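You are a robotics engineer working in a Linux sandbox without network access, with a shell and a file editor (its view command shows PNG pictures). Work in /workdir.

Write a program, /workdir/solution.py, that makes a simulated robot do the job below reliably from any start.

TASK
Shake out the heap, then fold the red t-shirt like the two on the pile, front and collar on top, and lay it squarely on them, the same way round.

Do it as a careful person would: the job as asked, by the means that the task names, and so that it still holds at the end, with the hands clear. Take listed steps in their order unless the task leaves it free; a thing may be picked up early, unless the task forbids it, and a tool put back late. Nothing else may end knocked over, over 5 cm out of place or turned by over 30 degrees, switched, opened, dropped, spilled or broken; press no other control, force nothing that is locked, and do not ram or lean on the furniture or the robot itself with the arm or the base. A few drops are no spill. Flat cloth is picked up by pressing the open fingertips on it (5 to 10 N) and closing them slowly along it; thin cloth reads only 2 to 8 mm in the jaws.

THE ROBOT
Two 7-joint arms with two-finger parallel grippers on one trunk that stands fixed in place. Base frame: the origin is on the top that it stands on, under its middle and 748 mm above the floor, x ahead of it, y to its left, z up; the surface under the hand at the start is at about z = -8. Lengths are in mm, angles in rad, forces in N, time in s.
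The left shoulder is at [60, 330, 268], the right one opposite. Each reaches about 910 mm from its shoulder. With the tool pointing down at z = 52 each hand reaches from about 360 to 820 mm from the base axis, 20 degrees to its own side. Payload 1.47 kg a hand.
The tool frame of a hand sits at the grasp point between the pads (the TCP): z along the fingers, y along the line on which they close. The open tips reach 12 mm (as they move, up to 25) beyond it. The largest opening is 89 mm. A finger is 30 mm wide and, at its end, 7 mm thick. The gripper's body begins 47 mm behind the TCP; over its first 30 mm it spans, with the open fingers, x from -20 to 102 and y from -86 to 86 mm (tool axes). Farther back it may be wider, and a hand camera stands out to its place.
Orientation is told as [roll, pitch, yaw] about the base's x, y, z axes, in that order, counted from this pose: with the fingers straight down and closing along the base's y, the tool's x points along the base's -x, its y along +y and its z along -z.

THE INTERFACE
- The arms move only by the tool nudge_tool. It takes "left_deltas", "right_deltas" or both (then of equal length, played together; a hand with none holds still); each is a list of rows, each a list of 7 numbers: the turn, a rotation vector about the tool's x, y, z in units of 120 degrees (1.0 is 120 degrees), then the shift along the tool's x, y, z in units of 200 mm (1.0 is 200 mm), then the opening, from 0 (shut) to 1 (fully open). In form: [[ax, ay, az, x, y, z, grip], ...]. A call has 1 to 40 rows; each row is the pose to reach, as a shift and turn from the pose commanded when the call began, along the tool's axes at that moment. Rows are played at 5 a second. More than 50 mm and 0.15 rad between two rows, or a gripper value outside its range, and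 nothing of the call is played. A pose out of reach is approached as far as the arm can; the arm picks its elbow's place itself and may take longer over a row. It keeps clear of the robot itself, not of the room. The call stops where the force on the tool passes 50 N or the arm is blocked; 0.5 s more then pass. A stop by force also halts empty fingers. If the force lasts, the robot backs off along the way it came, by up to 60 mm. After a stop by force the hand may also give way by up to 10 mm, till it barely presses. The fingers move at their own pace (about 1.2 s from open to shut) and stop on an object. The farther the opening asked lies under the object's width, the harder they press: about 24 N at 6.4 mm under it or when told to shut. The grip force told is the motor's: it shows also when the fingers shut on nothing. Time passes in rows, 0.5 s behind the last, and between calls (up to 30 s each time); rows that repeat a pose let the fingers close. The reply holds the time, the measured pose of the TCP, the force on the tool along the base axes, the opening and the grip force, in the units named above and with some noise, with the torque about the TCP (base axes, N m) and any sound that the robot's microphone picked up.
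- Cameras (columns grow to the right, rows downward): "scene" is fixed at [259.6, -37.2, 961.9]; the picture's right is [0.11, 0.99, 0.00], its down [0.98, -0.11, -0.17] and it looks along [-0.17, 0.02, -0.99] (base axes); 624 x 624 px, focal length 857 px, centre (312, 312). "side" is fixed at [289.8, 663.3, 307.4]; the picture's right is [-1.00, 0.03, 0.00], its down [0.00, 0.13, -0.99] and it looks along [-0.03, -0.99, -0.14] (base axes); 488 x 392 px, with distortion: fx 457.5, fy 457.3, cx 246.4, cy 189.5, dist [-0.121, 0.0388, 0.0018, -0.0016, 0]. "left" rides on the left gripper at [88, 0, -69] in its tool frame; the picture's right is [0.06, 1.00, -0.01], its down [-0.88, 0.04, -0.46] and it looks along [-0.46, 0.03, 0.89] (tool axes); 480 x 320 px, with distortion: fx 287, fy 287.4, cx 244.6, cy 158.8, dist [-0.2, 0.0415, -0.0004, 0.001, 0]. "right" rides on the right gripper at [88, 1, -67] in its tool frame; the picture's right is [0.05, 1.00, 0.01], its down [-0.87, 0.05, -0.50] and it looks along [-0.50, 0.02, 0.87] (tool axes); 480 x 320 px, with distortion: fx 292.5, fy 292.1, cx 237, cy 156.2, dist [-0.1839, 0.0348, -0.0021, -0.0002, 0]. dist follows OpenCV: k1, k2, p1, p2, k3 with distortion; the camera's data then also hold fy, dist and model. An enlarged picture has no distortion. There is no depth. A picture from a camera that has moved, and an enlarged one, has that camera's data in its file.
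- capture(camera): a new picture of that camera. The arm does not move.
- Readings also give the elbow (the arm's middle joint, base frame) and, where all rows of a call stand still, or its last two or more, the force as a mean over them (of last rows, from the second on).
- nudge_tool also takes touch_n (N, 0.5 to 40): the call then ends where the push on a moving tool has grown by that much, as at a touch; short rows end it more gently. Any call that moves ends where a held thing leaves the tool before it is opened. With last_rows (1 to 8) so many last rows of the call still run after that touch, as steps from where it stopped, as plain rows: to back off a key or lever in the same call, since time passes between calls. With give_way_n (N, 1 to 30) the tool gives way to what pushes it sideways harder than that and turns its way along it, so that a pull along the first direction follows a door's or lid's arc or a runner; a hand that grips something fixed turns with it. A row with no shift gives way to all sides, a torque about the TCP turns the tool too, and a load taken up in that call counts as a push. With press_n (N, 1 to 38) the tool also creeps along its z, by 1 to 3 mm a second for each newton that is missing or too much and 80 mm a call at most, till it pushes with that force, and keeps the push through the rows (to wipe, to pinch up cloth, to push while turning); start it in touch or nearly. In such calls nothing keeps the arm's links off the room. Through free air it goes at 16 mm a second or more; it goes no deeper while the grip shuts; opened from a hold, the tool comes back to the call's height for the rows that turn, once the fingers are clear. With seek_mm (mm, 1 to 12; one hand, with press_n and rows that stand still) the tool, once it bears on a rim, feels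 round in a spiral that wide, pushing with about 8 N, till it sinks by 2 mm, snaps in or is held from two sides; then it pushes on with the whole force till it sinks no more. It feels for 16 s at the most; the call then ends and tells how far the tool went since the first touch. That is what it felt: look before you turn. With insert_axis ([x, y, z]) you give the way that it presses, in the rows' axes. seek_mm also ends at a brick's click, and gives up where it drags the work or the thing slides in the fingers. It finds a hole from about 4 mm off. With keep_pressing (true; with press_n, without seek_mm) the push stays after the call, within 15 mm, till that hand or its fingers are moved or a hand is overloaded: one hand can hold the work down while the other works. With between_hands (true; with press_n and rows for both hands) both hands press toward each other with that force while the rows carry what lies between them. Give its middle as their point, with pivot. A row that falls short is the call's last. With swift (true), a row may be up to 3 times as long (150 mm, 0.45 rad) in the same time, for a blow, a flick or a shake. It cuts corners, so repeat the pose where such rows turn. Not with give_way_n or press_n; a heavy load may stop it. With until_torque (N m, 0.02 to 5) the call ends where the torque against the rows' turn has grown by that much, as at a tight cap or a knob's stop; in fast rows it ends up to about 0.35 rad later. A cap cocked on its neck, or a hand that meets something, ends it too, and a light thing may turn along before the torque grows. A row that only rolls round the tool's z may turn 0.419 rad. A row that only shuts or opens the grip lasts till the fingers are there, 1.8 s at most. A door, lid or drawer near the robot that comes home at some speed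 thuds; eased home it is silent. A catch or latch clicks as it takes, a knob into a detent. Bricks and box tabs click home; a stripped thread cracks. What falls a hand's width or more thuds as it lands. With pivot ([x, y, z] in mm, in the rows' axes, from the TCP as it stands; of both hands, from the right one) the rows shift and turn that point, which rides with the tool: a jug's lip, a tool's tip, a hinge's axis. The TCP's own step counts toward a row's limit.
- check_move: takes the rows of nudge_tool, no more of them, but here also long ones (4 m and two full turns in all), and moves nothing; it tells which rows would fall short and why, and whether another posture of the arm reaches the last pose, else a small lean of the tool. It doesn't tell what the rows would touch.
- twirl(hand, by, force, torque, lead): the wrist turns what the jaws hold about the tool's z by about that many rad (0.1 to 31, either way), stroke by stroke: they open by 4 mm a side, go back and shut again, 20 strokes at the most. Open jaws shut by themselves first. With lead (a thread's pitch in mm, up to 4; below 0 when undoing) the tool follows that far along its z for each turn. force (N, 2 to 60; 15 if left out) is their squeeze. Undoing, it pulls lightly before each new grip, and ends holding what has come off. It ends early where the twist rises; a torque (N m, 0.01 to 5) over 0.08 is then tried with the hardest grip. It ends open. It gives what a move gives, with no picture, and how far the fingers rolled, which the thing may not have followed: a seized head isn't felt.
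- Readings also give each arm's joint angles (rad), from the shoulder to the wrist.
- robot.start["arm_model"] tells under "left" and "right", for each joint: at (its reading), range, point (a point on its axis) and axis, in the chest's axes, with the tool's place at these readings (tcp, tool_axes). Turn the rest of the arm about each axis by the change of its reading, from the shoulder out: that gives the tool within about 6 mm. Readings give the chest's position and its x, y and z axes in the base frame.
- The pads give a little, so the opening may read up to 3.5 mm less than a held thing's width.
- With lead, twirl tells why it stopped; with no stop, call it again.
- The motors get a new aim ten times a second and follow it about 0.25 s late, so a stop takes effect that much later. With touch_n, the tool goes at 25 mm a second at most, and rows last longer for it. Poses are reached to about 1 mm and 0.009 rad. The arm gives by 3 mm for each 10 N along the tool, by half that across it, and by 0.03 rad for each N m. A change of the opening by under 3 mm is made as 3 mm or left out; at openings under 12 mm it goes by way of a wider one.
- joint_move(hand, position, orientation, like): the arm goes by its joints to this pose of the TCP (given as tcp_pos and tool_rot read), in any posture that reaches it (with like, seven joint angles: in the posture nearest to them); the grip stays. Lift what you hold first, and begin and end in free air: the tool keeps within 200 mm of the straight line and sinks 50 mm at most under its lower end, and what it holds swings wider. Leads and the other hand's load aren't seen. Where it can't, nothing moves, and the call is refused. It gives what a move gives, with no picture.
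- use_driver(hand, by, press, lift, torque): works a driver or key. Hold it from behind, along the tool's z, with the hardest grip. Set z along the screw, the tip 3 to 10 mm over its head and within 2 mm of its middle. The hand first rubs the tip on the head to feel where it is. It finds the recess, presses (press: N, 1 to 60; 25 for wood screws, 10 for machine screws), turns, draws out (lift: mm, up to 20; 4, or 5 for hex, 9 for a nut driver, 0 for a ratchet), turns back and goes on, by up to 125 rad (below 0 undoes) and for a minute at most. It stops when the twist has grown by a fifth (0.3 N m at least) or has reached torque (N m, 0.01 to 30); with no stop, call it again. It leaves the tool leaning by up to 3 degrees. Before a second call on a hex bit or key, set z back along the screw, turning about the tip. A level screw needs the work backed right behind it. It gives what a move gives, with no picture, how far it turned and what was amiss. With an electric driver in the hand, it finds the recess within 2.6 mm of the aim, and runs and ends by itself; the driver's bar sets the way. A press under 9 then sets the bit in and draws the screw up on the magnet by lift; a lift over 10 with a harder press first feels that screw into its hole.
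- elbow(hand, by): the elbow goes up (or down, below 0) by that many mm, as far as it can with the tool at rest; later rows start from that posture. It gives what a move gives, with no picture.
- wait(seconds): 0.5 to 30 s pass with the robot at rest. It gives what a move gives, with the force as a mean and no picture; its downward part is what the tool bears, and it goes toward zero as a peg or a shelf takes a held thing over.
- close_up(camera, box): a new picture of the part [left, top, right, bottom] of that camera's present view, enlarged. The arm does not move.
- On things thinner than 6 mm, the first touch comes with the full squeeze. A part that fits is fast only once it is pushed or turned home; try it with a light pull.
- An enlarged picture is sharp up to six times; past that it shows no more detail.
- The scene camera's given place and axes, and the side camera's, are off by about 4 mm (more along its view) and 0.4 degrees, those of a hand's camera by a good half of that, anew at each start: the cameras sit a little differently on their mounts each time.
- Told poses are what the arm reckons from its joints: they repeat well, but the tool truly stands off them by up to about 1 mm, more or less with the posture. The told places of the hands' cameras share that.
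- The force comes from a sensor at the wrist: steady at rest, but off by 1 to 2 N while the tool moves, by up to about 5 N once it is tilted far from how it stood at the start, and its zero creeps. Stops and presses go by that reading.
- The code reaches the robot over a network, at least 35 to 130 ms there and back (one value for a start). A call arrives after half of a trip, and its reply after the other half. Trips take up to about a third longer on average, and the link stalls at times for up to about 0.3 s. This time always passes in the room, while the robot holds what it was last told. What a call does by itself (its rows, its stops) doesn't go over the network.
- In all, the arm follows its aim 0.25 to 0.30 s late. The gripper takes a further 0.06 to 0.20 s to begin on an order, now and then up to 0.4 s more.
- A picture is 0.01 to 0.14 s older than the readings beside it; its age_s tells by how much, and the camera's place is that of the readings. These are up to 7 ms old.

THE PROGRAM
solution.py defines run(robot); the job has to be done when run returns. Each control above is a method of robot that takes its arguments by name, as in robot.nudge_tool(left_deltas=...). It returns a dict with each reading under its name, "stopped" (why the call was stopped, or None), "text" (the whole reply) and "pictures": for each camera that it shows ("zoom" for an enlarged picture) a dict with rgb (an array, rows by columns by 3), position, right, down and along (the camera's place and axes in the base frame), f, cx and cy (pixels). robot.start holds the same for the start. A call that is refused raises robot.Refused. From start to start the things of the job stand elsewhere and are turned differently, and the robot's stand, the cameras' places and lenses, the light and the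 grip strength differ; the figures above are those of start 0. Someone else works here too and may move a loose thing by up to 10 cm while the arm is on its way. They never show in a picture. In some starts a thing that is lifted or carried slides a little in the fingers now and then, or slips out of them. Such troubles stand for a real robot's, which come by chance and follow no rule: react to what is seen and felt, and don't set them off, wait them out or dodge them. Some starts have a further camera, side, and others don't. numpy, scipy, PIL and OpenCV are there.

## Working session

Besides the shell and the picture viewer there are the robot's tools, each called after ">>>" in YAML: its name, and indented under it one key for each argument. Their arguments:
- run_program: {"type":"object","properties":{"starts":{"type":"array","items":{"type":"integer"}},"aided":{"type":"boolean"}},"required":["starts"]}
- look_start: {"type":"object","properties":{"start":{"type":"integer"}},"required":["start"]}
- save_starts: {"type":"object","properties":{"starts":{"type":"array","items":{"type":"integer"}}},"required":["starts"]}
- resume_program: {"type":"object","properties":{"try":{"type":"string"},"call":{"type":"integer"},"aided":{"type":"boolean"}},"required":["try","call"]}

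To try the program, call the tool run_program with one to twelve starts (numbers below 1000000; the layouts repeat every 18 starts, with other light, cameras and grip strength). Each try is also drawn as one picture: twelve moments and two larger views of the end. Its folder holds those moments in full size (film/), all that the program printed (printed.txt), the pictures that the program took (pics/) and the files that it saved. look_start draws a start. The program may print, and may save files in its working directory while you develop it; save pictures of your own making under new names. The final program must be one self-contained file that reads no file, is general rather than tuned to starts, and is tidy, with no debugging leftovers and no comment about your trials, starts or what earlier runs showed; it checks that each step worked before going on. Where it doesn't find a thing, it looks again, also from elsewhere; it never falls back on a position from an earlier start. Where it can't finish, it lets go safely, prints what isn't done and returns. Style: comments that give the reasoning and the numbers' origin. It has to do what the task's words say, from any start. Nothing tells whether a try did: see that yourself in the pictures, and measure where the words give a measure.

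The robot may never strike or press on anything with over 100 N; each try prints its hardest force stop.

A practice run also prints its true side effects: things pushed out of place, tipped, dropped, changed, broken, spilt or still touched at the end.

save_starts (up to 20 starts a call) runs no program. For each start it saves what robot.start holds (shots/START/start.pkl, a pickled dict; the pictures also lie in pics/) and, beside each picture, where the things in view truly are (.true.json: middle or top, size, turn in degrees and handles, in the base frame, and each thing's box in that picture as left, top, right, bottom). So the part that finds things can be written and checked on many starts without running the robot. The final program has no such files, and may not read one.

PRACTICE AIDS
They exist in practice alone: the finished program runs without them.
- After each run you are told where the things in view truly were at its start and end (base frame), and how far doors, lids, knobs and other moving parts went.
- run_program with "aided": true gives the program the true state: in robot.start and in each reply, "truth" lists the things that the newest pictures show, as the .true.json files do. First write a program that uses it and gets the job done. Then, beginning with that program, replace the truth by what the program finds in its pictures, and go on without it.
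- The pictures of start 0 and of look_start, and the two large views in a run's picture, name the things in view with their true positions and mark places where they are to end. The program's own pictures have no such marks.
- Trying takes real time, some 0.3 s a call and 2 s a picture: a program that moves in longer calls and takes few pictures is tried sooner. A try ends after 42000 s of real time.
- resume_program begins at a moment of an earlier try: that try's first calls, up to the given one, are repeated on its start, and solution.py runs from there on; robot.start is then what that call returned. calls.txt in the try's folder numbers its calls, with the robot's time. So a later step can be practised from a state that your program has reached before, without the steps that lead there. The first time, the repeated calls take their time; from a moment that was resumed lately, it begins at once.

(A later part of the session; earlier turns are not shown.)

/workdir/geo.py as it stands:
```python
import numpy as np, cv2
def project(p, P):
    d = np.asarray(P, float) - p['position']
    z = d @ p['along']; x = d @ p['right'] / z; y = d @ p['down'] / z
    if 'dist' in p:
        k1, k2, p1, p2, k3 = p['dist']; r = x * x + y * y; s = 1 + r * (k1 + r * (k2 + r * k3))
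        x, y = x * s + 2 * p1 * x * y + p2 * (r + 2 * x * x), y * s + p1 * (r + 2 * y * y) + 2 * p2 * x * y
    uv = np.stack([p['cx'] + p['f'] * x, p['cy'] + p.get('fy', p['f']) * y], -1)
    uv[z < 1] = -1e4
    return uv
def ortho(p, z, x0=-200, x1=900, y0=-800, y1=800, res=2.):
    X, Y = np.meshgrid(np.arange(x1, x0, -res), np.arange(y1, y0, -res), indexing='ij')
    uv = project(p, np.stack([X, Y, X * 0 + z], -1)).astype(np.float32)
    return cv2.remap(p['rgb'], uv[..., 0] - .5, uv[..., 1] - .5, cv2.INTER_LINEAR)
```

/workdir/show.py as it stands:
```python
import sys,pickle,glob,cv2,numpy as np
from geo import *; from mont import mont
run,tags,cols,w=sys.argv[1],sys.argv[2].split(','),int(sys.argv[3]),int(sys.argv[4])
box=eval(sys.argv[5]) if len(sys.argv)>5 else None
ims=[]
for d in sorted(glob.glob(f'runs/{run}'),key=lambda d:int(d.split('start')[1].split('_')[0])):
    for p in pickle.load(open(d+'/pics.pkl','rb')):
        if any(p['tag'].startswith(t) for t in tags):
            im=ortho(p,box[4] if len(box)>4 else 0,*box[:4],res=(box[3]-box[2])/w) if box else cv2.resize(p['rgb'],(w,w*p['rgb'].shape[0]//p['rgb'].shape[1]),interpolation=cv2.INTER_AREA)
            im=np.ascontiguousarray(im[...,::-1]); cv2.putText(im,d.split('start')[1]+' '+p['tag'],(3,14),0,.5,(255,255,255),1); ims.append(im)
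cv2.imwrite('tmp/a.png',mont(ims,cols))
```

```bash
cd /workdir && ls && wc -l src/* e5.py devlog.py show.py fake.py
```

```text
dev1.py
devlog.py
e1.py
e2.py
e3.py
e4.py
e5.py
fake.py
geo.py
lib0.py
mk.sh
mont.py
pics
runs
shots
show.py
solution.py
src
start0
t1.py
tmp
   62 src/a_head.py
  167 src/b_see.py
  240 src/c_arm.py
  123 e5.py
   29 devlog.py
   11 show.py
   30 fake.py
  662 total
```

```bash
cd /workdir && cat src/a_head.py src/b_see.py
```

```text
"""Shake out a heaped red t-shirt, fold it like those on the pile and lay it on them.

Lengths are in mm and angles in rad, in the base frame.
"""
import itertools

import cv2
import numpy as np
from scipy import ndimage
from scipy.spatial.transform import Rotation

PI = np.pi
HANDS = ("left", "right")
SIDE = {"left": 1, "right": -1}
OTHER = {"left": "right", "right": "left"}
SHOULDER = {h: np.array([60.0, 330.0 * SIDE[h], 268.0]) for h in HANDS}
FULL_OPEN = 88.8


class Setback(Exception):
    """A step did not work; the shirt has to be looked at anew."""


class Impossible(Exception):
    """The job cannot go on."""


# ---------------------------------------------------------------- plane geometry

def heading(angle):
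    return np.array([np.cos(angle), np.sin(angle)])


def angle_of(v):
    return np.arctan2(v[..., 1], v[..., 0])


def left_of(v):
    return np.array([-v[1], v[0]])


def norm(v):
    return np.linalg.norm(v, axis=-1)


def unit(v):
    return v / np.maximum(norm(v), 1e-9)[..., None]


def dot(a, b):
    return (a * b).sum(-1)


def wrap(angle, period=2 * PI):
    return (angle + period / 2) % period - period / 2


def excess(value, scale):
    """A soft limit: nothing below zero, 1 at `scale`, growing as the square."""
    return (np.maximum(value, 0) / scale) ** 2


# ---------------------------------------------------------------- pictures

def project(picture, points):
    """Pixel places (of pixel corners, as cx and cy are) of points in the base frame."""
    rays = points - picture["position"]
    depth = np.maximum(rays @ picture["along"], 1e-3)
    x, y = rays @ picture["right"] / depth, rays @ picture["down"] / depth
    if "dist" in picture:
        k1, k2, p1, p2, k3 = picture["dist"]
        r2 = np.minimum(x * x + y * y, 2.5)      # the lens formula holds only inside the picture
        gain = 1 + r2 * (k1 + r2 * (k2 + r2 * k3))
        x, y = np.clip(x, -9, 9), np.clip(y, -9, 9)
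        x, y = (x * gain + 2 * p1 * x * y + p2 * (r2 + 2 * x * x),
                y * gain + 2 * p2 * x * y + p1 * (r2 + 2 * y * y))
    return np.stack([picture["cx"] + picture["f"] * x, picture["cy"] + picture.get("fy", picture["f"]) * y], -1)


class Grid:
    """Cells of a level plane: rows run along `axis`, columns to the left of it."""

    def __init__(self, middle, half, cell=1.0, axis=(1.0, 0.0)):
        self.cell = cell
        self.axes = np.array([axis, left_of(axis)], float)
        half = np.broadcast_to(half, 2).astype(float)
        self.origin = np.asarray(middle, float) - half @ self.axes
        self.shape = tuple(int(n) + 1 for n in 2 * half / cell)

    def place(self, cells):
        return self.origin + (np.asarray(cells) * self.cell) @ self.axes

    def places(self):
        return self.place(np.stack(np.indices(self.shape), -1))

    def read(self, field, places, outside=0.0):
        cells = (places - self.origin) @ self.axes.T / self.cell
        return ndimage.map_coordinates(field, np.moveaxis(cells, -1, 0), float, order=1, cval=outside)

    def view(self, picture, z):
        """The picture laid on the plane at height z, and which cells it covers."""
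        pixels = project(picture, np.dstack([self.places(), np.full(self.shape, z)])).astype(np.float32) - 0.5
        rgb = cv2.remap(picture["rgb"].astype(np.float32), pixels, None, cv2.INTER_LINEAR, borderMode=cv2.BORDER_REPLICATE)
        size = np.array(picture["rgb"].shape[1::-1])
        return rgb, ((pixels > 1) & (pixels < size - 2)).all(-1)


def disc(radius):
    size = 2 * int(round(radius)) + 1
    return cv2.getStructuringElement(cv2.MORPH_ELLIPSE, (size, size))


def grow(mask, radius):
    return cv2.dilate(mask.astype(np.uint8), disc(radius)) > 0


def shrink(mask, radius):
    return cv2.erode(mask.astype(np.uint8), disc(radius)) > 0


def blur(field, sigma):
    return cv2.GaussianBlur(field.astype(np.float32), (0, 0), sigma)


def largest_part(mask):
    labels, count = ndimage.label(mask)
    return labels == 1 + np.bincount(labels.ravel())[1:].argmax() if count else mask


def hues(rgb):
    """Each colour's share of the sum: the same in light and shade. The 6 grey levels keep
    near-black pixels neutral."""
    return (rgb + 6) / (rgb + 6).sum(-1, keepdims=True)


def red_cloth(rgb, seen, cell):
    """The largest patch of red cloth, or None. Whatever the colour cast, wood and yellow cloth
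    have their green about halfway between red and blue or above, and red cloth far below."""
    hue = hues(blur(rgb, 1.0 / cell))
    redness = (hue[..., 0] + hue[..., 2] - 2 * hue[..., 1]) * seen
    core = largest_part(shrink(redness > max(0.22, 0.65 * blur(redness, 15 / cell).max()), 12 / cell))
    around = grow(core, 70 / cell) & ~grow(core, 30 / cell) & seen
    if core.sum() * cell ** 2 < 1500 or not around.any():
        return None
    cloth, ground = np.median(hue[core], 0), np.median(hue[around], 0)
    mask = ((hue - ground) @ (cloth - ground) > 0.5 * dot(cloth - ground, cloth - ground)) & seen
    # Leads and plugs are 12 mm thick at most: cut off what is that thin, but keep the corners.
    body = ndimage.binary_propagation(core, mask=grow(shrink(mask, 8 / cell), 8 / cell) | core)
    return ndimage.binary_fill_holes(largest_part(mask & grow(body, 6 / cell)))


class Outline:
    """A patch of cloth as seen from above."""

    def __init__(self, grid, mask):
        self.grid, self.mask = grid, mask
        contour = max(cv2.findContours(mask.astype(np.uint8), cv2.RETR_EXTERNAL, cv2.CHAIN_APPROX_NONE)[0], key=len)
        self.edge = grid.place(contour[:, 0, ::-1])
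        self.middle = grid.place(ndimage.center_of_mass(mask))
        self.area = mask.sum() * grid.cell ** 2

    def covers(self, places):
        return self.grid.read(self.mask.view(np.uint8), places) > 0.5

    def reach(self, starts, direction):
        """How far from each start, along the direction, the last of the cloth lies."""
        steps = np.arange(-100.0, 600.0)
        inside = self.covers(np.asarray(starts)[..., None, :] + steps[:, None] * direction)
        return np.where(inside, steps, steps[0]).max(-1) + 0.5


def fit_line(s, values):
    """Value at s = 0, slope and typical miss of a line through the points, outliers ignored."""
    i, j = np.triu_indices(len(s), max(1, len(s) // 3))
    slope = np.median((values[j] - values[i]) / (s[j] - s[i]))
    level = np.median(values - slope * s)
    return level, slope, np.mean(abs(values - level - slope * s))


class Body:
    """A shirt whose hem end lies flat. `hem` is the middle of the hem, `up` points to the
    collar and `across` to the left of that; corners[+1] and [-1] are the hem's two ends."""

    def __init__(self, outline, hem, up, width):
        self.outline = outline
        for _ in range(2):
            across = left_of(up)
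            along = np.linspace(0.1, 0.5, 20) * width
            sides = {s: fit_line(along, outline.reach(hem + along[:, None] * up, s * across)) for s in (1, -1)}
            over = np.linspace(-0.43, 0.43, 30) * width
            end = fit_line(over, outline.reach(hem + over[:, None] * across, -up))
            self.corners = {s: hem + s * sides[s][0] * across - (end[0] + s * sides[s][0] * end[1]) * up for s in (1, -1)}
            hem = (self.corners[1] + self.corners[-1]) / 2
            width = sum(level + slope * along.mean() for level, slope, _ in sides.values())
            up = unit(up + (sides[1][1] - sides[-1][1]) / 2 * across)
        self.hem, self.up, self.across, self.width = hem, up, left_of(up), width
        self.roughness = end[2] + sides[1][2] + sides[-1][2] + 20 * (abs(end[1]) + abs(sides[1][1] + sides[-1][1]))
        self.length = self.top(np.linspace(-0.25, 0.25, 41) * width).max()

    def at(self, along, over=0.0):
        return self.hem + np.multiply.outer(along, self.up) + np.multiply.outer(over, self.across)

    def top(self, over):
        return self.outline.reach(self.at(0.0, over), self.up)


def find_body(outline, least_width, most_width):
    """Find the hem as the end of the outline that best fills a rectangle, or give None."""
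    places = outline.grid.place(np.argwhere(outline.mask[::4, ::4]) * 4)
    share = (4 * outline.grid.cell) ** 2
    found = []
    for angle in np.radians(np.arange(0, 360, 2)):
        up = heading(angle)
        along, over = places @ up, places @ left_of(up)
        depth = 0.6 * least_width       # well short of the sleeves
        end = along < along.min() + depth
        width = np.ptp(over[end]) + 4
        if least_width < width < most_width:
            hem = along.min() * up + (over[end].min() + over[end].max()) / 2 * left_of(up)
            found.append((end.sum() * share / (width * depth), hem, up, width))
    if not found:
        return None
    fill, *guess = max(found, key=lambda item: item[0])
    if fill < 0.8:
        return None
    body = Body(outline, *guess)
    return body if body.roughness < 16 and body.width > least_width else None
```

```bash
cd /workdir && cat src/c_arm.py
```

```text
# ---------------------------------------------------------------- the arms' geometry
# A pose is [x, y, z, yaw, lean_x, lean_y, opening]: x and y of the middle between the
# fingertips, z of their lowest corner, a yaw that is never wrapped (so that a straight line
# between two poses turns the wrist the allowed way round), and the way the wrist leans.

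def tip_reach(opening):
    """How far the tips stand beyond the TCP: they swing on 55 mm links, from 12 mm when open
    to 25 mm when nearly shut."""
    return np.sqrt(55.0 ** 2 - (35.5 - (FULL_OPEN - opening) / 2) ** 2) - 30.0


def tool_axes(pose):
    flat = np.reshape(pose, (-1, 7))
    zero = np.zeros(len(flat))
    turn = (Rotation.from_rotvec(np.stack([-flat[:, 5], flat[:, 4], zero], 1))
            * Rotation.from_rotvec(np.stack([zero, zero, flat[:, 3]], 1)))
    return (turn.as_matrix() * [-1, 1, -1]).reshape(np.shape(pose)[:-1] + (3, 3))


def tcp_offset(pose, axes):
    """From a pose's x, y, z to its TCP. A tip is 7 mm thick, and about 24 mm of the finger's
    30 mm width are left between its bevels."""
    opening = pose[..., 6]
    offset = -tip_reach(opening)[..., None] * axes[..., 2]
    offset[..., 2] += 12 * abs(axes[..., 2, 0]) + (opening / 2 + 7) * abs(axes[..., 2, 1])
    return offset


# Link lengths as in robot.start["arm_model"]: shoulder to elbow, elbow to wrist, the wrist's
# sideways step, and from there to the TCP. The forearm's axis dips 0.22 rad under its chord.
UPPER_ARM, FOREARM, WRIST_STEP, HAND_LENGTH, FOREARM_DIP = 297.7, 351.2, 76.0, 247.0, 0.22

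# Balls that cover fingers, knuckles (2), camera, gripper, flange, wrist (2), forearm (3),
# elbow and upper arm; the first eight make up the hand.
BALL_RADII = np.array([24, 40, 40, 30, 52, 48, 52, 55, 52, 52, 58, 68, 65.0])
HAND_BALLS = 8
# x, y, z, radius: both arms' columns, and the mast between them, which leans backwards.
TRUNK_BALLS = np.array([[60, y, z, r] for y in (330, -330) for z, r in ((50, 65), (150, 65), (268, 95))]
                       + [[10, 0, 50, 65]] + [[-0.2 * z, 0, z, 35] for z in range(150, 900, 70)], float)


def arm_shape(hand, poses):
    """The arm's balls with the elbow up, and a cost for nearing the ends of its range."""
    axes = tool_axes(poses)
    x, y, z = axes[..., 0], axes[..., 1], axes[..., 2]
    tcp = poses[..., :3] + tcp_offset(poses, axes)
    flange = tcp - HAND_LENGTH * z
    shoulder = SHOULDER[hand]
    step = unit((flange - shoulder) * [1, 1, 0])
    for _ in range(3):      # the wrist's step lies in the plane of forearm and tool
        wrist = flange - WRIST_STEP * step
        stretch = norm(wrist - shoulder)
        line = unit(wrist - shoulder)
        along = np.clip((stretch ** 2 + UPPER_ARM ** 2 - FOREARM ** 2) / (2 * stretch), -UPPER_ARM, UPPER_ARM)
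        rise = unit([0, 0, 1] - line * line[..., 2:])
        elbow = shoulder + along[..., None] * line + np.sqrt(UPPER_ARM ** 2 - along ** 2)[..., None] * rise
        chord = unit(wrist - elbow)
        over = unit([0, 0, 1] - chord * chord[..., 2:])
        forearm = np.cos(FOREARM_DIP) * chord - np.sin(FOREARM_DIP) * over
        step = unit(forearm - dot(forearm, z)[..., None] * z + 0.2 * step)
    nominal = poses[..., 3] - angle_of(flange - shoulder) - PI
    roll = nominal + wrap(np.arctan2(dot(y, step), dot(x, step)) - nominal)
    outward = dot(step, unit((wrist - shoulder) * [1, 1, 0]))
    cost = (excess(stretch - 605, 12)                       # the arm is straight at 649
            + excess(250 - stretch, 25)                     # folded up tight
            + excess(abs(roll) - 2.55, 0.15)                # the last joint ends at 3.05
            + excess(dot(forearm, z) - 0.9, 0.04)           # the wrist's singular pose
            + excess(0.5 - outward, 0.3))
    balls = np.stack([tcp, tcp - 65 * z + 32 * y, tcp - 65 * z - 32 * y, tcp + 88 * x - 69 * z,
                      tcp - 125 * z - 8 * x, tcp - 185 * z, flange, wrist, wrist - 90 * forearm,
                      wrist - 180 * forearm, wrist - 270 * forearm, elbow, (elbow + shoulder) / 2], -2)
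    gaps = (norm(balls[..., :HAND_BALLS, None, :] - TRUNK_BALLS[:, :3])
            - BALL_RADII[:HAND_BALLS, None] - TRUNK_BALLS[:, 3])
    return balls, cost + excess(60 - gaps.min((-1, -2)), 20)


def arms_gap(a, b):
    """The clearance between each of one arm's shapes and each of the other's."""
    pa, pb = a.reshape(-1, 3), b.reshape(-1, 3)
    apart = np.sqrt(np.maximum(dot(pa, pa)[:, None] + dot(pb, pb) - 2 * pa @ pb.T, 0))
    apart = apart.reshape(len(a), -1, len(b), len(BALL_RADII)) - BALL_RADII
    return (apart.min(3) - BALL_RADII[:, None]).min(1)


FREE_LEANS = np.array([[0, 0]] + [size * heading(k * PI / 4) for size in (0.2, 0.4, 0.65) for k in range(8)])


class Station:
    """A place that the fingertips pass. `jaw` is the direction in which they close, give or
    take half a turn; `lean` is the lean wished for. Where they press on the cloth, both have
    to touch, so the hand may only lean at right angles to `jaw`."""

    def __init__(self, xy, z, jaw, opening=0.0, lean=(0.0, 0.0), pressing=False):
        self.pose = np.array([xy[0], xy[1], z, jaw - PI / 2, lean[0], lean[1], opening], float)
        self.pressing = pressing

    def choices(self, turn):
        if self.pressing:
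            leans = np.linspace(-0.45, 0.45, 7)[:, None] * heading(self.pose[3])
        else:
            leans = FREE_LEANS
        poses = np.tile(self.pose, (len(leans), 1))
        poses[:, 3] += turn
        poses[:, 4:6] += leans
        return poses, (norm(leans) / (0.4 if self.pressing else 0.7)) ** 2 + excess(norm(poses[:, 4:6]) - 0.8, 0.1)


def plan_tracks(tracks, room, hands=HANDS):
    """Share one or two lists of Stations out between the hands. For each way of doing so, and
    each way round that the jaws can face, find the leans that keep the arms in range and
    clear. Gives [(cost, {hand: poses})], best first; a cost under about 10 is workable."""
    ways = {}
    for (index, track), hand in itertools.product(enumerate(tracks), hands):
        middle = np.mean([s.pose[3] - angle_of(s.pose[:3] - SHOULDER[hand]) - PI for s in track])
        first = wrap(middle, PI) - middle
        ways[index, hand] = []
        for turn in (first, first - PI * np.sign(first + middle)):
            choices = [s.choices(turn) for s in track]
            balls, cost = arm_shape(hand, np.concatenate([poses for poses, _ in choices]))
            cuts = np.cumsum([len(poses) for poses, _ in choices])[:-1]
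            ways[index, hand].append([(poses, b, c + extra) for (poses, extra), b, c in zip(
                choices, np.split(balls, cuts), np.split(cost + room.cost(balls), cuts))])
    plans = []
    for order in itertools.permutations(hands, len(tracks)):
        for way in itertools.product(*(ways[index, hand] for index, hand in enumerate(order))):
            if len(way) == 2 and sum(cost.min() for track in way for _, _, cost in track) > 200:
                continue
            total, path = 0.0, {hand: [] for hand in order}
            for stations in zip(*way):
                costs = [cost + (norm(poses[:, 4:6] - path[hand][-1][4:6]) ** 2 / 2 if path[hand] else 0)
                         for hand, (poses, _, cost) in zip(order, stations)]
                table = costs[0]
                if len(costs) == 2:
                    table = costs[0][:, None] + costs[1] + excess(55 - arms_gap(stations[0][1], stations[1][1]), 18)
                best = np.unravel_index(table.argmin(), table.shape)
                total += table[best]
                for hand, (poses, _, _), k in zip(order, stations, best):
                    path[hand].append(poses[k])
            plans.append((total, {hand: np.array(poses) for hand, poses in path.items()}))
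    return sorted(plans, key=lambda plan: plan[0])


def shifted(pose, by=(0, 0), up=0.0, opening=None):
    pose = pose + [by[0], by[1], up, 0, 0, 0, 0]
    if opening is not None:
        pose[6] = opening
    return pose


# ---------------------------------------------------------------- moving

class Arms:
    """Moves the hands through poses. Rows count from the pose last commanded, so that pose is
    kept here and drawn towards the readings whenever the hand bears no load."""

    def __init__(self, robot):
        self.robot = robot
        self.reading = robot.start
        self.pose = {h: self.measured(h, robot.start[h + "_gripper_width"]) for h in HANDS}

    def measured(self, hand, opening):
        tcp = np.array(self.reading[hand + "_tcp_pos"], float)
        turn = Rotation.from_euler("xyz", self.reading[hand + "_tool_rot"])
        up = turn.apply([0, 0, 1])
        lean = up[:2] / np.sinc(np.arccos(min(1.0, up[2])) / PI)
        yaw = angle_of((Rotation.from_rotvec([lean[1], -lean[0], 0]) * turn).apply([1, 0, 0]))
        # The last joint reads 0 with the camera facing away from the shoulder.
        near = (angle_of(tcp + HAND_LENGTH * up - SHOULDER[hand]) + PI
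                + SIDE[hand] * self.reading[hand + "_joint angles"][6])
        pose = np.array([0, 0, 0, near + wrap(yaw - near), lean[0], lean[1], min(opening, FULL_OPEN)])
        pose[:3] = tcp - tcp_offset(pose, tool_axes(pose))
        return pose

    def width(self, hand):
        return self.reading[hand + "_gripper_width"]

    def force(self, hand):
        return np.array(self.reading[hand + "_force"], float)

    def rows(self, paths):
        rows = {}
        for hand, path in paths.items():
            poses = np.array([self.pose[hand], *path])
            axes = tool_axes(poses)
            tcp = poses[:, :3] + tcp_offset(poses, axes)
            turns = Rotation.from_matrix(axes[0].T @ axes[1:]).as_rotvec() / np.radians(120)
            grips = np.clip(poses[1:, 6:] / FULL_OPEN, 0, 1)
            rows[hand + "_deltas"] = np.hstack([turns, (tcp[1:] - tcp[0]) @ axes[0] / 200, grips]).tolist()
        return rows

    def can(self, paths):
        try:
            return "would fall short" not in self.robot.check_move(**self.rows(paths))["text"]
        except self.robot.Refused:
            return False

    def play(self, paths, **options):
        """One call, a row for each pose. Tells whether the hands got to the last one."""
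        self.reading = self.robot.nudge_tool(**self.rows(paths), **options)
        arrived = not self.reading["stopped"]
        for hand, path in paths.items():
            seen = self.measured(hand, path[-1][6])
            error = seen - path[-1]
            error[3] = wrap(error[3])
            if "press_n" in options:
                self.pose[hand] = shifted(seen, up=-0.3 * options["press_n"])    # it gives 0.3 mm/N
            elif self.reading["stopped"] or norm(error[:3]) > 8 or norm(error[3:6]) > 0.07:
                self.pose[hand] = seen
                arrived = False
            else:
                self.pose[hand] = seen - error * (0.7 if norm(self.force(hand)) < 2 else 1.0)
        return arrived

    def move(self, paths, stride=45.0, swift=False):
        """Go through the poses on straight lines, `stride` mm to a row (one figure, or one for
        each leg). A row that falls short ends its call, so the rest is then tried again."""
        legs = len(next(iter(paths.values())))
        rows, at = {hand: [] for hand in paths}, {hand: self.pose[hand] for hand in paths}
        for leg, pace in enumerate(np.broadcast_to(stride, legs)):
            change = {hand: paths[hand][leg] - at[hand] for hand in paths}
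            count = int(np.ceil(max(max(1, norm(c[:3]) / pace, np.hypot(c[3], norm(c[4:6])) / (0.36 if swift else 0.12))
                                    for c in change.values())))
            for hand in paths:
                rows[hand] += [at[hand] + change[hand] * k / count for k in range(1, count + 1)]
                at[hand] = paths[hand][leg]
        total, done, misses = len(rows[hand]), 0, 0
        while done < total:
            part = {hand: rows[hand][done:done + 40] for hand in paths}
            if self.play(part, swift=swift or misses > 0):
                done += 40
                continue
            if self.reading["stopped"]:
                raise Setback(self.reading["stopped"])
            off = sum(norm((np.array(part[hand]) - self.pose[hand]) * [1, 1, 1, 200, 200, 200, 0]) for hand in paths)
            misses += 1
            if off.min() > 45 or misses > 8 or swift:
                raise Setback("an arm fell short")
            done += off.argmin() + 1
```

```bash
cd /workdir && cat e5.py devlog.py show.py
```

```text
class Room:
    def cost(self, balls):
        return excess((balls[..., 0] + BALL_RADII).max(-1) - 690, 12) + excess(-140 - (balls[..., 0] - BALL_RADII).min(-1), 15)

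class Grip:
    def __init__(self, edge, out, bite, gap=8):
        self.out, self.opening = out, bite + gap
        self.middle = edge + out * (gap - bite) / 2; self.held = edge - out * (bite - 3); self.jaw = angle_of(out)
    def stations(self, z):
        return [Station(self.middle, z, self.jaw, self.opening, pressing=True)]

class W:
    def __init__(s, robot):
        s.robot = robot; s.arms = Arms(robot); s.room = Room(); s.zt = -3.3
    def park(s, h): return np.array([290, 470 * SIDE[h], 330, np.clip(s.arms.pose[h][3], PI + .55 * SIDE[h] - 2.2, PI + .55 * SIDE[h] + 2.2), 0, 0, FULL_OPEN])
    def look(s, c, tag, z=None):
        s.robot.tag = tag
        h = 'left' if c[1] > 0 else 'right'
        q = np.array([c[0] - 15, c[1], 490, PI, -.42, 0, FULL_OPEN])
        s.arms.move({OTHER[h]: [s.park(OTHER[h])]}, 120, True)
        s.arms.move({h: [q]}, 120, True)
        p = s.robot.capture(camera=h)['pictures'][h]
        s.robot.close_up(camera=h, box=[75, 20, 405, 240])
        g = Grid(c, 330); return Outline(g, red_cloth(*g.view(p, s.zt + 4 if z is None else z), 1.))
    def plan(s, tracks):
        plans = plan_tracks(tracks, s.room)
        s.robot.say('plan', [round(c, 1) for c, _ in plans], {h: p[[0, -1]].round(2).tolist() for h, p in plans[0][1].items()})
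        return plans[0][1]
    def pinch(s, plan, grips, press=7):
        A = s.arms
        st = {h: p[0] for h, p in plan.items()}
        G = {h: min(grips, key=lambda g: norm(g.middle - st[h][:2])) for h in st}
        pk = {h: s.park(h) for h in HANDS}
        for h in st: pk[h][3] = st[h][3] + wrap(angle_of(pk[h][:3] - SHOULDER[h]) - angle_of(st[h][:3] - SHOULDER[h]))
        A.move({h: [pk[h]] for h in HANDS}, 120, True)
        A.move({h: [shifted(q, up=130)] for h, q in st.items()}, 100, True)
        A.can({h: list(p) for h, p in plan.items()})
        A.move({h: [shifted(q, up=20), shifted(q, up=4)] for h, q in st.items()})
        rows = {}
        for h, q in st.items():
            q = A.pose[h]; d = G[h].held - G[h].middle
            rows[h] = [q] * 4 + [shifted(q, d * k, opening=q[6] * (1 - k)) for k in (.25, .5, .75, 1, 1)]
        A.play(rows, press_n=press)
        s.robot.say(A.reading['text'].split('chest axes')[1][60:], A.reading['stopped'])
    def release(s, d, w=40, sweep=30):
        A = s.arms
        A.move({h: [shifted(A.pose[h], v * 3, opening=w * .6), shifted(A.pose[h], v * 8, opening=w), shifted(A.pose[h], v * 16, opening=w), shifted(A.pose[h], v * (10 + sweep), 2, opening=w), shifted(A.pose[h], v * (25 + sweep), 40, opening=w), shifted(A.pose[h], v * (25 + sweep), 120, opening=w)] for h, v in d.items()})
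    def lay(s, grips, span, hang, tail, d, shake, z0=None, lean=0., turn=None, zend=6, press=7, zp=0):
        """tail: where the hanging end is to lie"""
        z0 = s.zt if z0 is None else z0
        mid = np.mean([g.held for g in grips], 0); ac = left_of(d)
        if len(grips) == 2:
            v = grips[0].held - grips[1].held
            if turn is None: turn = wrap(angle_of(ac) - angle_of(v), PI)
            ac = heading(angle_of(v) + turn)
        tracks = []
        for g, k in zip(grips, (1, -1)):
            o = ac * k * span / 2; j = g.jaw + turn
            up = mid - np.mean([x.out for x in grips], 0) * hang * .6
            tracks.append(g.stations(s.zt + zp) + [Station(g.held * .8 + .2 * (up + g.held - mid), s.zt + hang * .3, g.jaw), Station(up + (o if abs(turn) < .8 else g.held - mid), z0 + hang + 45, j if abs(turn) < .8 else g.jaw), Station(tail - 25 * d + o, z0 + hang + 22, j),
                Station(tail + 45 * d + o, z0 + hang - 25, j), Station(tail + (hang - 15) * d + o, z0 + zend + 18, j, lean=lean * d), Station(tail + (hang + 3) * d + o, z0 + zend, j, lean=lean * d)])
        plan = s.plan(tracks); s.pinch(plan, grips, press); A = s.arms
        A.move({h: p[1:3] for h, p in plan.items()})
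        if shake: A.move({h: [shifted(p[2], up=z) for z in (70, 0, 70, 0)] for h, p in plan.items()}, 140, True)
        dist = max(norm(p[3, :3] - p[2, :3]) for p in plan.values())
        A.move({h: p[3:4] for h, p in plan.items()}, max(dist / 5.4, 1) if dist < 200 else dist / 10.9)
        s.robot.tag = 'hang%d' % hang
        if hang < 250: s.robot.capture(camera='side'); s.robot.capture(camera=list(plan)[0])
        A.move({h: p[4:] for h, p in plan.items()}, [30, 40, 14])
        s.release({h: d for h in plan}, max(40, grips[0].opening), grips[0].opening)
    def fold(s, grips, targets, d, zend=8, lean=.5, zp=0):
        tracks = []
        for g, t in zip(grips, targets):
            r = norm(t - g.held) / 2
            tracks.append(g.stations(s.zt + zp) + [Station(g.held + (t - g.held) * (1 - np.cos(a)) / 2, s.zt + zend * a / PI + .75 * r * np.sin(a), g.jaw, lean=lean * d * a / PI) for a in np.linspace(0, PI, 6)[1:]])
        plan = s.plan(tracks); s.pinch(plan, grips)
        s.arms.move({h: p[1:] for h, p in plan.items()}, 32)
        s.release({h: d for h in plan})

def run(robot):
    v = variant(robot); robot = Logged(robot); w = W(robot); zt = w.zt; X = np.array([1., 0])
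    sides, half, carry, bite = [('2', '2hem', '1fold', 35), ('2', '2hem', '1side', 35), ('2', '2hem', '2fold', 35), ('2', '2top', '1fold', 35), ('2', '2top', '1side', 35), ('2', '2top', '2fold', 35),
        ('sl', '1hem', '1fold', 60), ('hem', '1hem', '1fold', 35), ('2', '1hem', '1fold', 60), ('2', '2hem', '2collar', 35), ('sl', '2top', '1fold', 60), ('hem', '2top', '1side', 60)][v]
    T = robot.truth['red t-shirt']
    A, B = np.array(T['corners'][1][:2]), np.array(T['corners'][3][:2])
    th = angle_of(B - A) - np.arctan2(227, -99)
    ia, ib = th + np.radians(126.6), th + np.radians(-13)
    yc = -60
    w.lay([Grip(A, -heading(ia - PI / 4), 38, 2), Grip(B, -heading(ib - PI / 4), 38, 2)], 405, 285, np.array([530, yc]), -X, True)
    b = find_body(w.look([390, yc], 'laid1'), 250, 400)
    G = [Grip(b.corners[k] - k * 16 * b.across, -b.up, 24) for k in (1, -1)]
    w.lay(G, b.width - 30, 412, np.array([170, yc]), X, v % 2)
    b = find_body(w.look([390, yc], 'laid2'), 250, 400); robot.say('body', b.hem, b.up, b.width, b.length)
    f = 90
    for k in (1, -1):
        al = b.top(np.array([k * .56 * b.width]))[0] - 14
        e = b.at(al, k * b.outline.reach(b.at(al), k * b.across))
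        G = [Grip(e, k * b.across, 32), Grip(b.corners[k] + 17 * b.up, k * b.across, 24)]
        Tg = [g.held - k * b.across * (2 * (k * (g.held - b.hem) @ b.across - f) - 6) for g in G]
        for idx in {'2': [[0, 1]], 'sl': [[0], [1]], 'hem': [[1], [0]]}[sides]:
            w.fold([G[i] for i in idx], [Tg[i] for i in idx], -k * b.across)
    o = w.look([390, yc], 'sides'); s = find_body(o, 150, 260) or b; robot.say('strip', s.hem, s.up, s.width, s.length, s is b)
    sh = float(np.mean(s.top(np.array([-80, 80]))))
    if half == '2top':
        G = [Grip(s.at(s.top(np.array([k * 72.]))[0], k * 72.), s.up, 30) for k in (1, -1)]
        w.fold(G, [g.held - s.up * (2 * ((g.held - s.hem) @ s.up - sh / 2) - 8) for g in G], -s.up, 14, zp=2)
    else:
        G = [Grip(s.at(-o.reach(s.at(0., k), -s.up), k), -s.up, 28) for k in ((70., -70.) if half == '2hem' else (0.,))]
        w.fold(G, [g.held - s.up * (2 * ((g.held - s.hem) @ s.up - sh / 2) + 12) for g in G], s.up, 14, zp=2)
    o = w.look([390, yc], 'half', zt + 12)
    up = -s.up if half == '2top' else s.up; flip = half != '2top'
    pu = heading(np.radians(4)); pc = np.array([365., 287.]); ac = left_of(up)
    c = o.middle + up * (o.reach(o.middle, up) - o.reach(o.middle, -up)) / 2
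    out = {'fold': -up, 'side': ac * np.sign(ac[1]), 'collar': up}[carry[1:]]
    if 'side' in carry: turn = wrap(angle_of(pu) - angle_of(up))
    else: turn = wrap(angle_of(pu) - angle_of(up) + PI * flip)
    if carry[0] == '2' and abs(turn) > 2: turn = wrap(turn + PI)
    d = heading(angle_of(out) + turn + PI * flip)
    G = [Grip(c + left_of(out) * k + out * o.reach(c + left_of(out) * k, out), out, bite, 12) for k in ((72., -72.) if carry[0] == '2' else (0.,))]
    ln = o.reach(c, out) + o.reach(c, -out); robot.say('packet', c, ln, o.reach(c, left_of(out)) + o.reach(c, -left_of(out)))
    w.lay(G, 144 * (len(G) - 1), ln - bite, pc - d * ln / 2, d, False, z0=34, lean=.5 * flip, turn=turn, zend=10, zp=5)
    w.look(pc, 'final', 45)
    print(v, time.time() - robot.t0)
import time, pickle, sys
KEYS = [[317.5, 43.1, 369.3], [318.6, 35.2, 369.7], [530.5, 82.3, 351.5], [318.6, 32.6, 369.6], [388.0, 49.8, 293.1], [378.1, 100.6, 350.2], [383.2, 79.9, 311.7], [387.5, 56.4, 282.2], [383.7, 73.4, 337.6], [446.0, 124.6, 270.8], [317.5, 43.7, 369.5], [376.6, 109.9, 342.5]]
def variant(robot): return int(np.argmin(np.linalg.norm(np.array(KEYS) - robot.start['left_tcp_pos'], axis=1)))
class Logged:
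    def __init__(s, robot):
        s.r = robot; s.start = robot.start; s.Refused = robot.Refused; s.t0 = time.time(); s.f = open('log.txt', 'w'); s.pics = []; s.tag = ''
        s.truth = {t['name']: t for t in robot.start.get('truth', [])}
        np.set_printoptions(precision=2, suppress=True, linewidth=200)
    def say(s, *a): print(*a, file=s.f, flush=True)
    def __getattr__(s, name):
        def call(**kw):
            f = sys._getframe(1); who = []
            while f and f.f_code.co_name != 'run': who.append(f.f_code.co_name); f = f.f_back
            who = '<'.join(w for w in who if w not in ('play', 'move', '<genexpr>', '<lambda>'))[:40]
            try: l = getattr(s.r, name)(**kw)
            except s.Refused as e:
                s.say('REFUSED', name, who, e); raise
            s.truth.update({t['name']: t for t in l.get('truth', [])})
            if name == 'check_move': s.say('   check', who, l['text'][:260])
            elif l.get('pictures'):
                p = dict(next(iter(l['pictures'].values()))); p['tag'] = s.tag + '_' + kw['camera'] + ('Z' if name == 'close_up' else ''); p['truth'] = dict(s.truth); p['who'] = who
                t = s.truth.get('red t-shirt', {})
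                s.say('   pic', len(s.pics), p['tag'], who, {k: t[k] for k in ('own_corners', 'neck', 'lies_open', 'top_z') if k in t})
                s.pics.append(p); pickle.dump(s.pics, open('pics.pkl', 'wb'))
            else:
                hs = [h for h in HANDS if h + '_deltas' in kw or kw.get('hand') == h]
                s.say(f"[{time.time()-s.t0:.0f}s t={l['t']:.1f}] {who}", (l['stopped'] or '')[:100], *[f"| {h[0]} {np.round(l[h+'_tcp_pos']).astype(int)} F{l[h+'_force']} w{l[h+'_gripper_width']} el{np.round(l[h+'_elbow']).astype(int)} j7 {l[h+'_joint angles'][6]:.1f}" for h in hs], *[x[:200] for x in l['text'].split('\n') if 'short' in x])
            return l
        return call
import sys,pickle,glob,cv2,numpy as np
from geo import *; from mont import mont
run,tags,cols,w=sys.argv[1],sys.argv[2].split(','),int(sys.argv[3]),int(sys.argv[4])
box=eval(sys.argv[5]) if len(sys.argv)>5 else None
ims=[]
for d in sorted(glob.glob(f'runs/{run}'),key=lambda d:int(d.split('start')[1].split('_')[0])):
    for p in pickle.load(open(d+'/pics.pkl','rb')):
        if any(p['tag'].startswith(t) for t in tags):
            im=ortho(p,box[4] if len(box)>4 else 0,*box[:4],res=(box[3]-box[2])/w) if box else cv2.resize(p['rgb'],(w,w*p['rgb'].shape[0]//p['rgb'].shape[1]),interpolation=cv2.INTER_AREA)
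            im=np.ascontiguousarray(im[...,::-1]); cv2.putText(im,d.split('start')[1]+' '+p['tag'],(3,14),0,.5,(255,255,255),1); ims.append(im)
cv2.imwrite('tmp/a.png',mont(ims,cols))
```

```bash
cd /workdir && ls runs | tail -14 && python3 - <<'E'
import pickle,glob
for d in sorted(glob.glob('runs/009*'),key=lambda d:int(d.split('start')[1].split('_')[0])):
    print(d,[p['tag'] for p in pickle.load(open(d+'/pics.pkl','rb'))])
E
python3 show.py '009_*' laid2_rightZ,laid2_leftZ 4 400
```

```text
008_start75
008_start93
009_start111
009_start129
009_start147
009_start165
009_start183
009_start201
009_start21
009_start3
009_start39
009_start57
009_start75
009_start93
runs/009_start3 ['laid1_right', 'laid1_rightZ', 'laid2_right', 'laid2_rightZ', 'sides_right', 'sides_rightZ', 'half_right', 'half_rightZ', 'hang173_side', 'hang173_right', 'final_left', 'final_leftZ']
runs/009_start21 ['laid1_right', 'laid1_rightZ', 'laid2_right', 'laid2_rightZ', 'sides_right', 'sides_rightZ', 'half_right', 'half_rightZ', 'hang149_side', 'hang149_right']
runs/009_start39 ['laid1_right', 'laid1_rightZ', 'laid2_right', 'laid2_rightZ', 'sides_right', 'sides_rightZ', 'half_right', 'half_rightZ', 'hang165_side', 'hang165_left', 'final_left', 'final_leftZ']
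runs/009_start57 ['laid1_right', 'laid1_rightZ', 'laid2_right', 'laid2_rightZ', 'sides_right', 'sides_rightZ']
runs/009_start75 ['laid1_right', 'laid1_rightZ', 'laid2_right', 'laid2_rightZ', 'sides_right', 'sides_rightZ']
runs/009_start93 ['laid1_right', 'laid1_rightZ', 'laid2_right', 'laid2_rightZ', 'sides_right', 'sides_rightZ']
runs/009_start111 ['laid1_right', 'laid1_rightZ', 'laid2_right', 'laid2_rightZ']
runs/009_start129 ['laid1_right', 'laid1_rightZ', 'laid2_right', 'laid2_rightZ', 'sides_right', 'sides_rightZ', 'half_right', 'half_rightZ', 'hang188_side', 'hang188_right', 'final_left', 'final_leftZ']
runs/009_start147 ['laid1_right', 'laid1_rightZ', 'laid2_right', 'laid2_rightZ', 'sides_right', 'sides_rightZ', 'half_right', 'half_rightZ', 'hang168_side', 'hang168_right']
runs/009_start165 ['laid1_right', 'laid1_rightZ', 'laid2_right', 'laid2_rightZ', 'sides_right', 'sides_rightZ', 'half_right', 'half_rightZ', 'hang172_side', 'hang172_right', 'final_left', 'final_leftZ']
runs/009_start183 ['laid1_right', 'laid1_rightZ', 'laid2_right', 'laid2_rightZ', 'sides_right', 'sides_rightZ', 'half_right', 'half_rightZ', 'hang151_side', 'hang151_left', 'final_left', 'final_leftZ']
runs/009_start201 ['laid1_right', 'laid1_rightZ', 'laid2_right', 'laid2_rightZ']
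```

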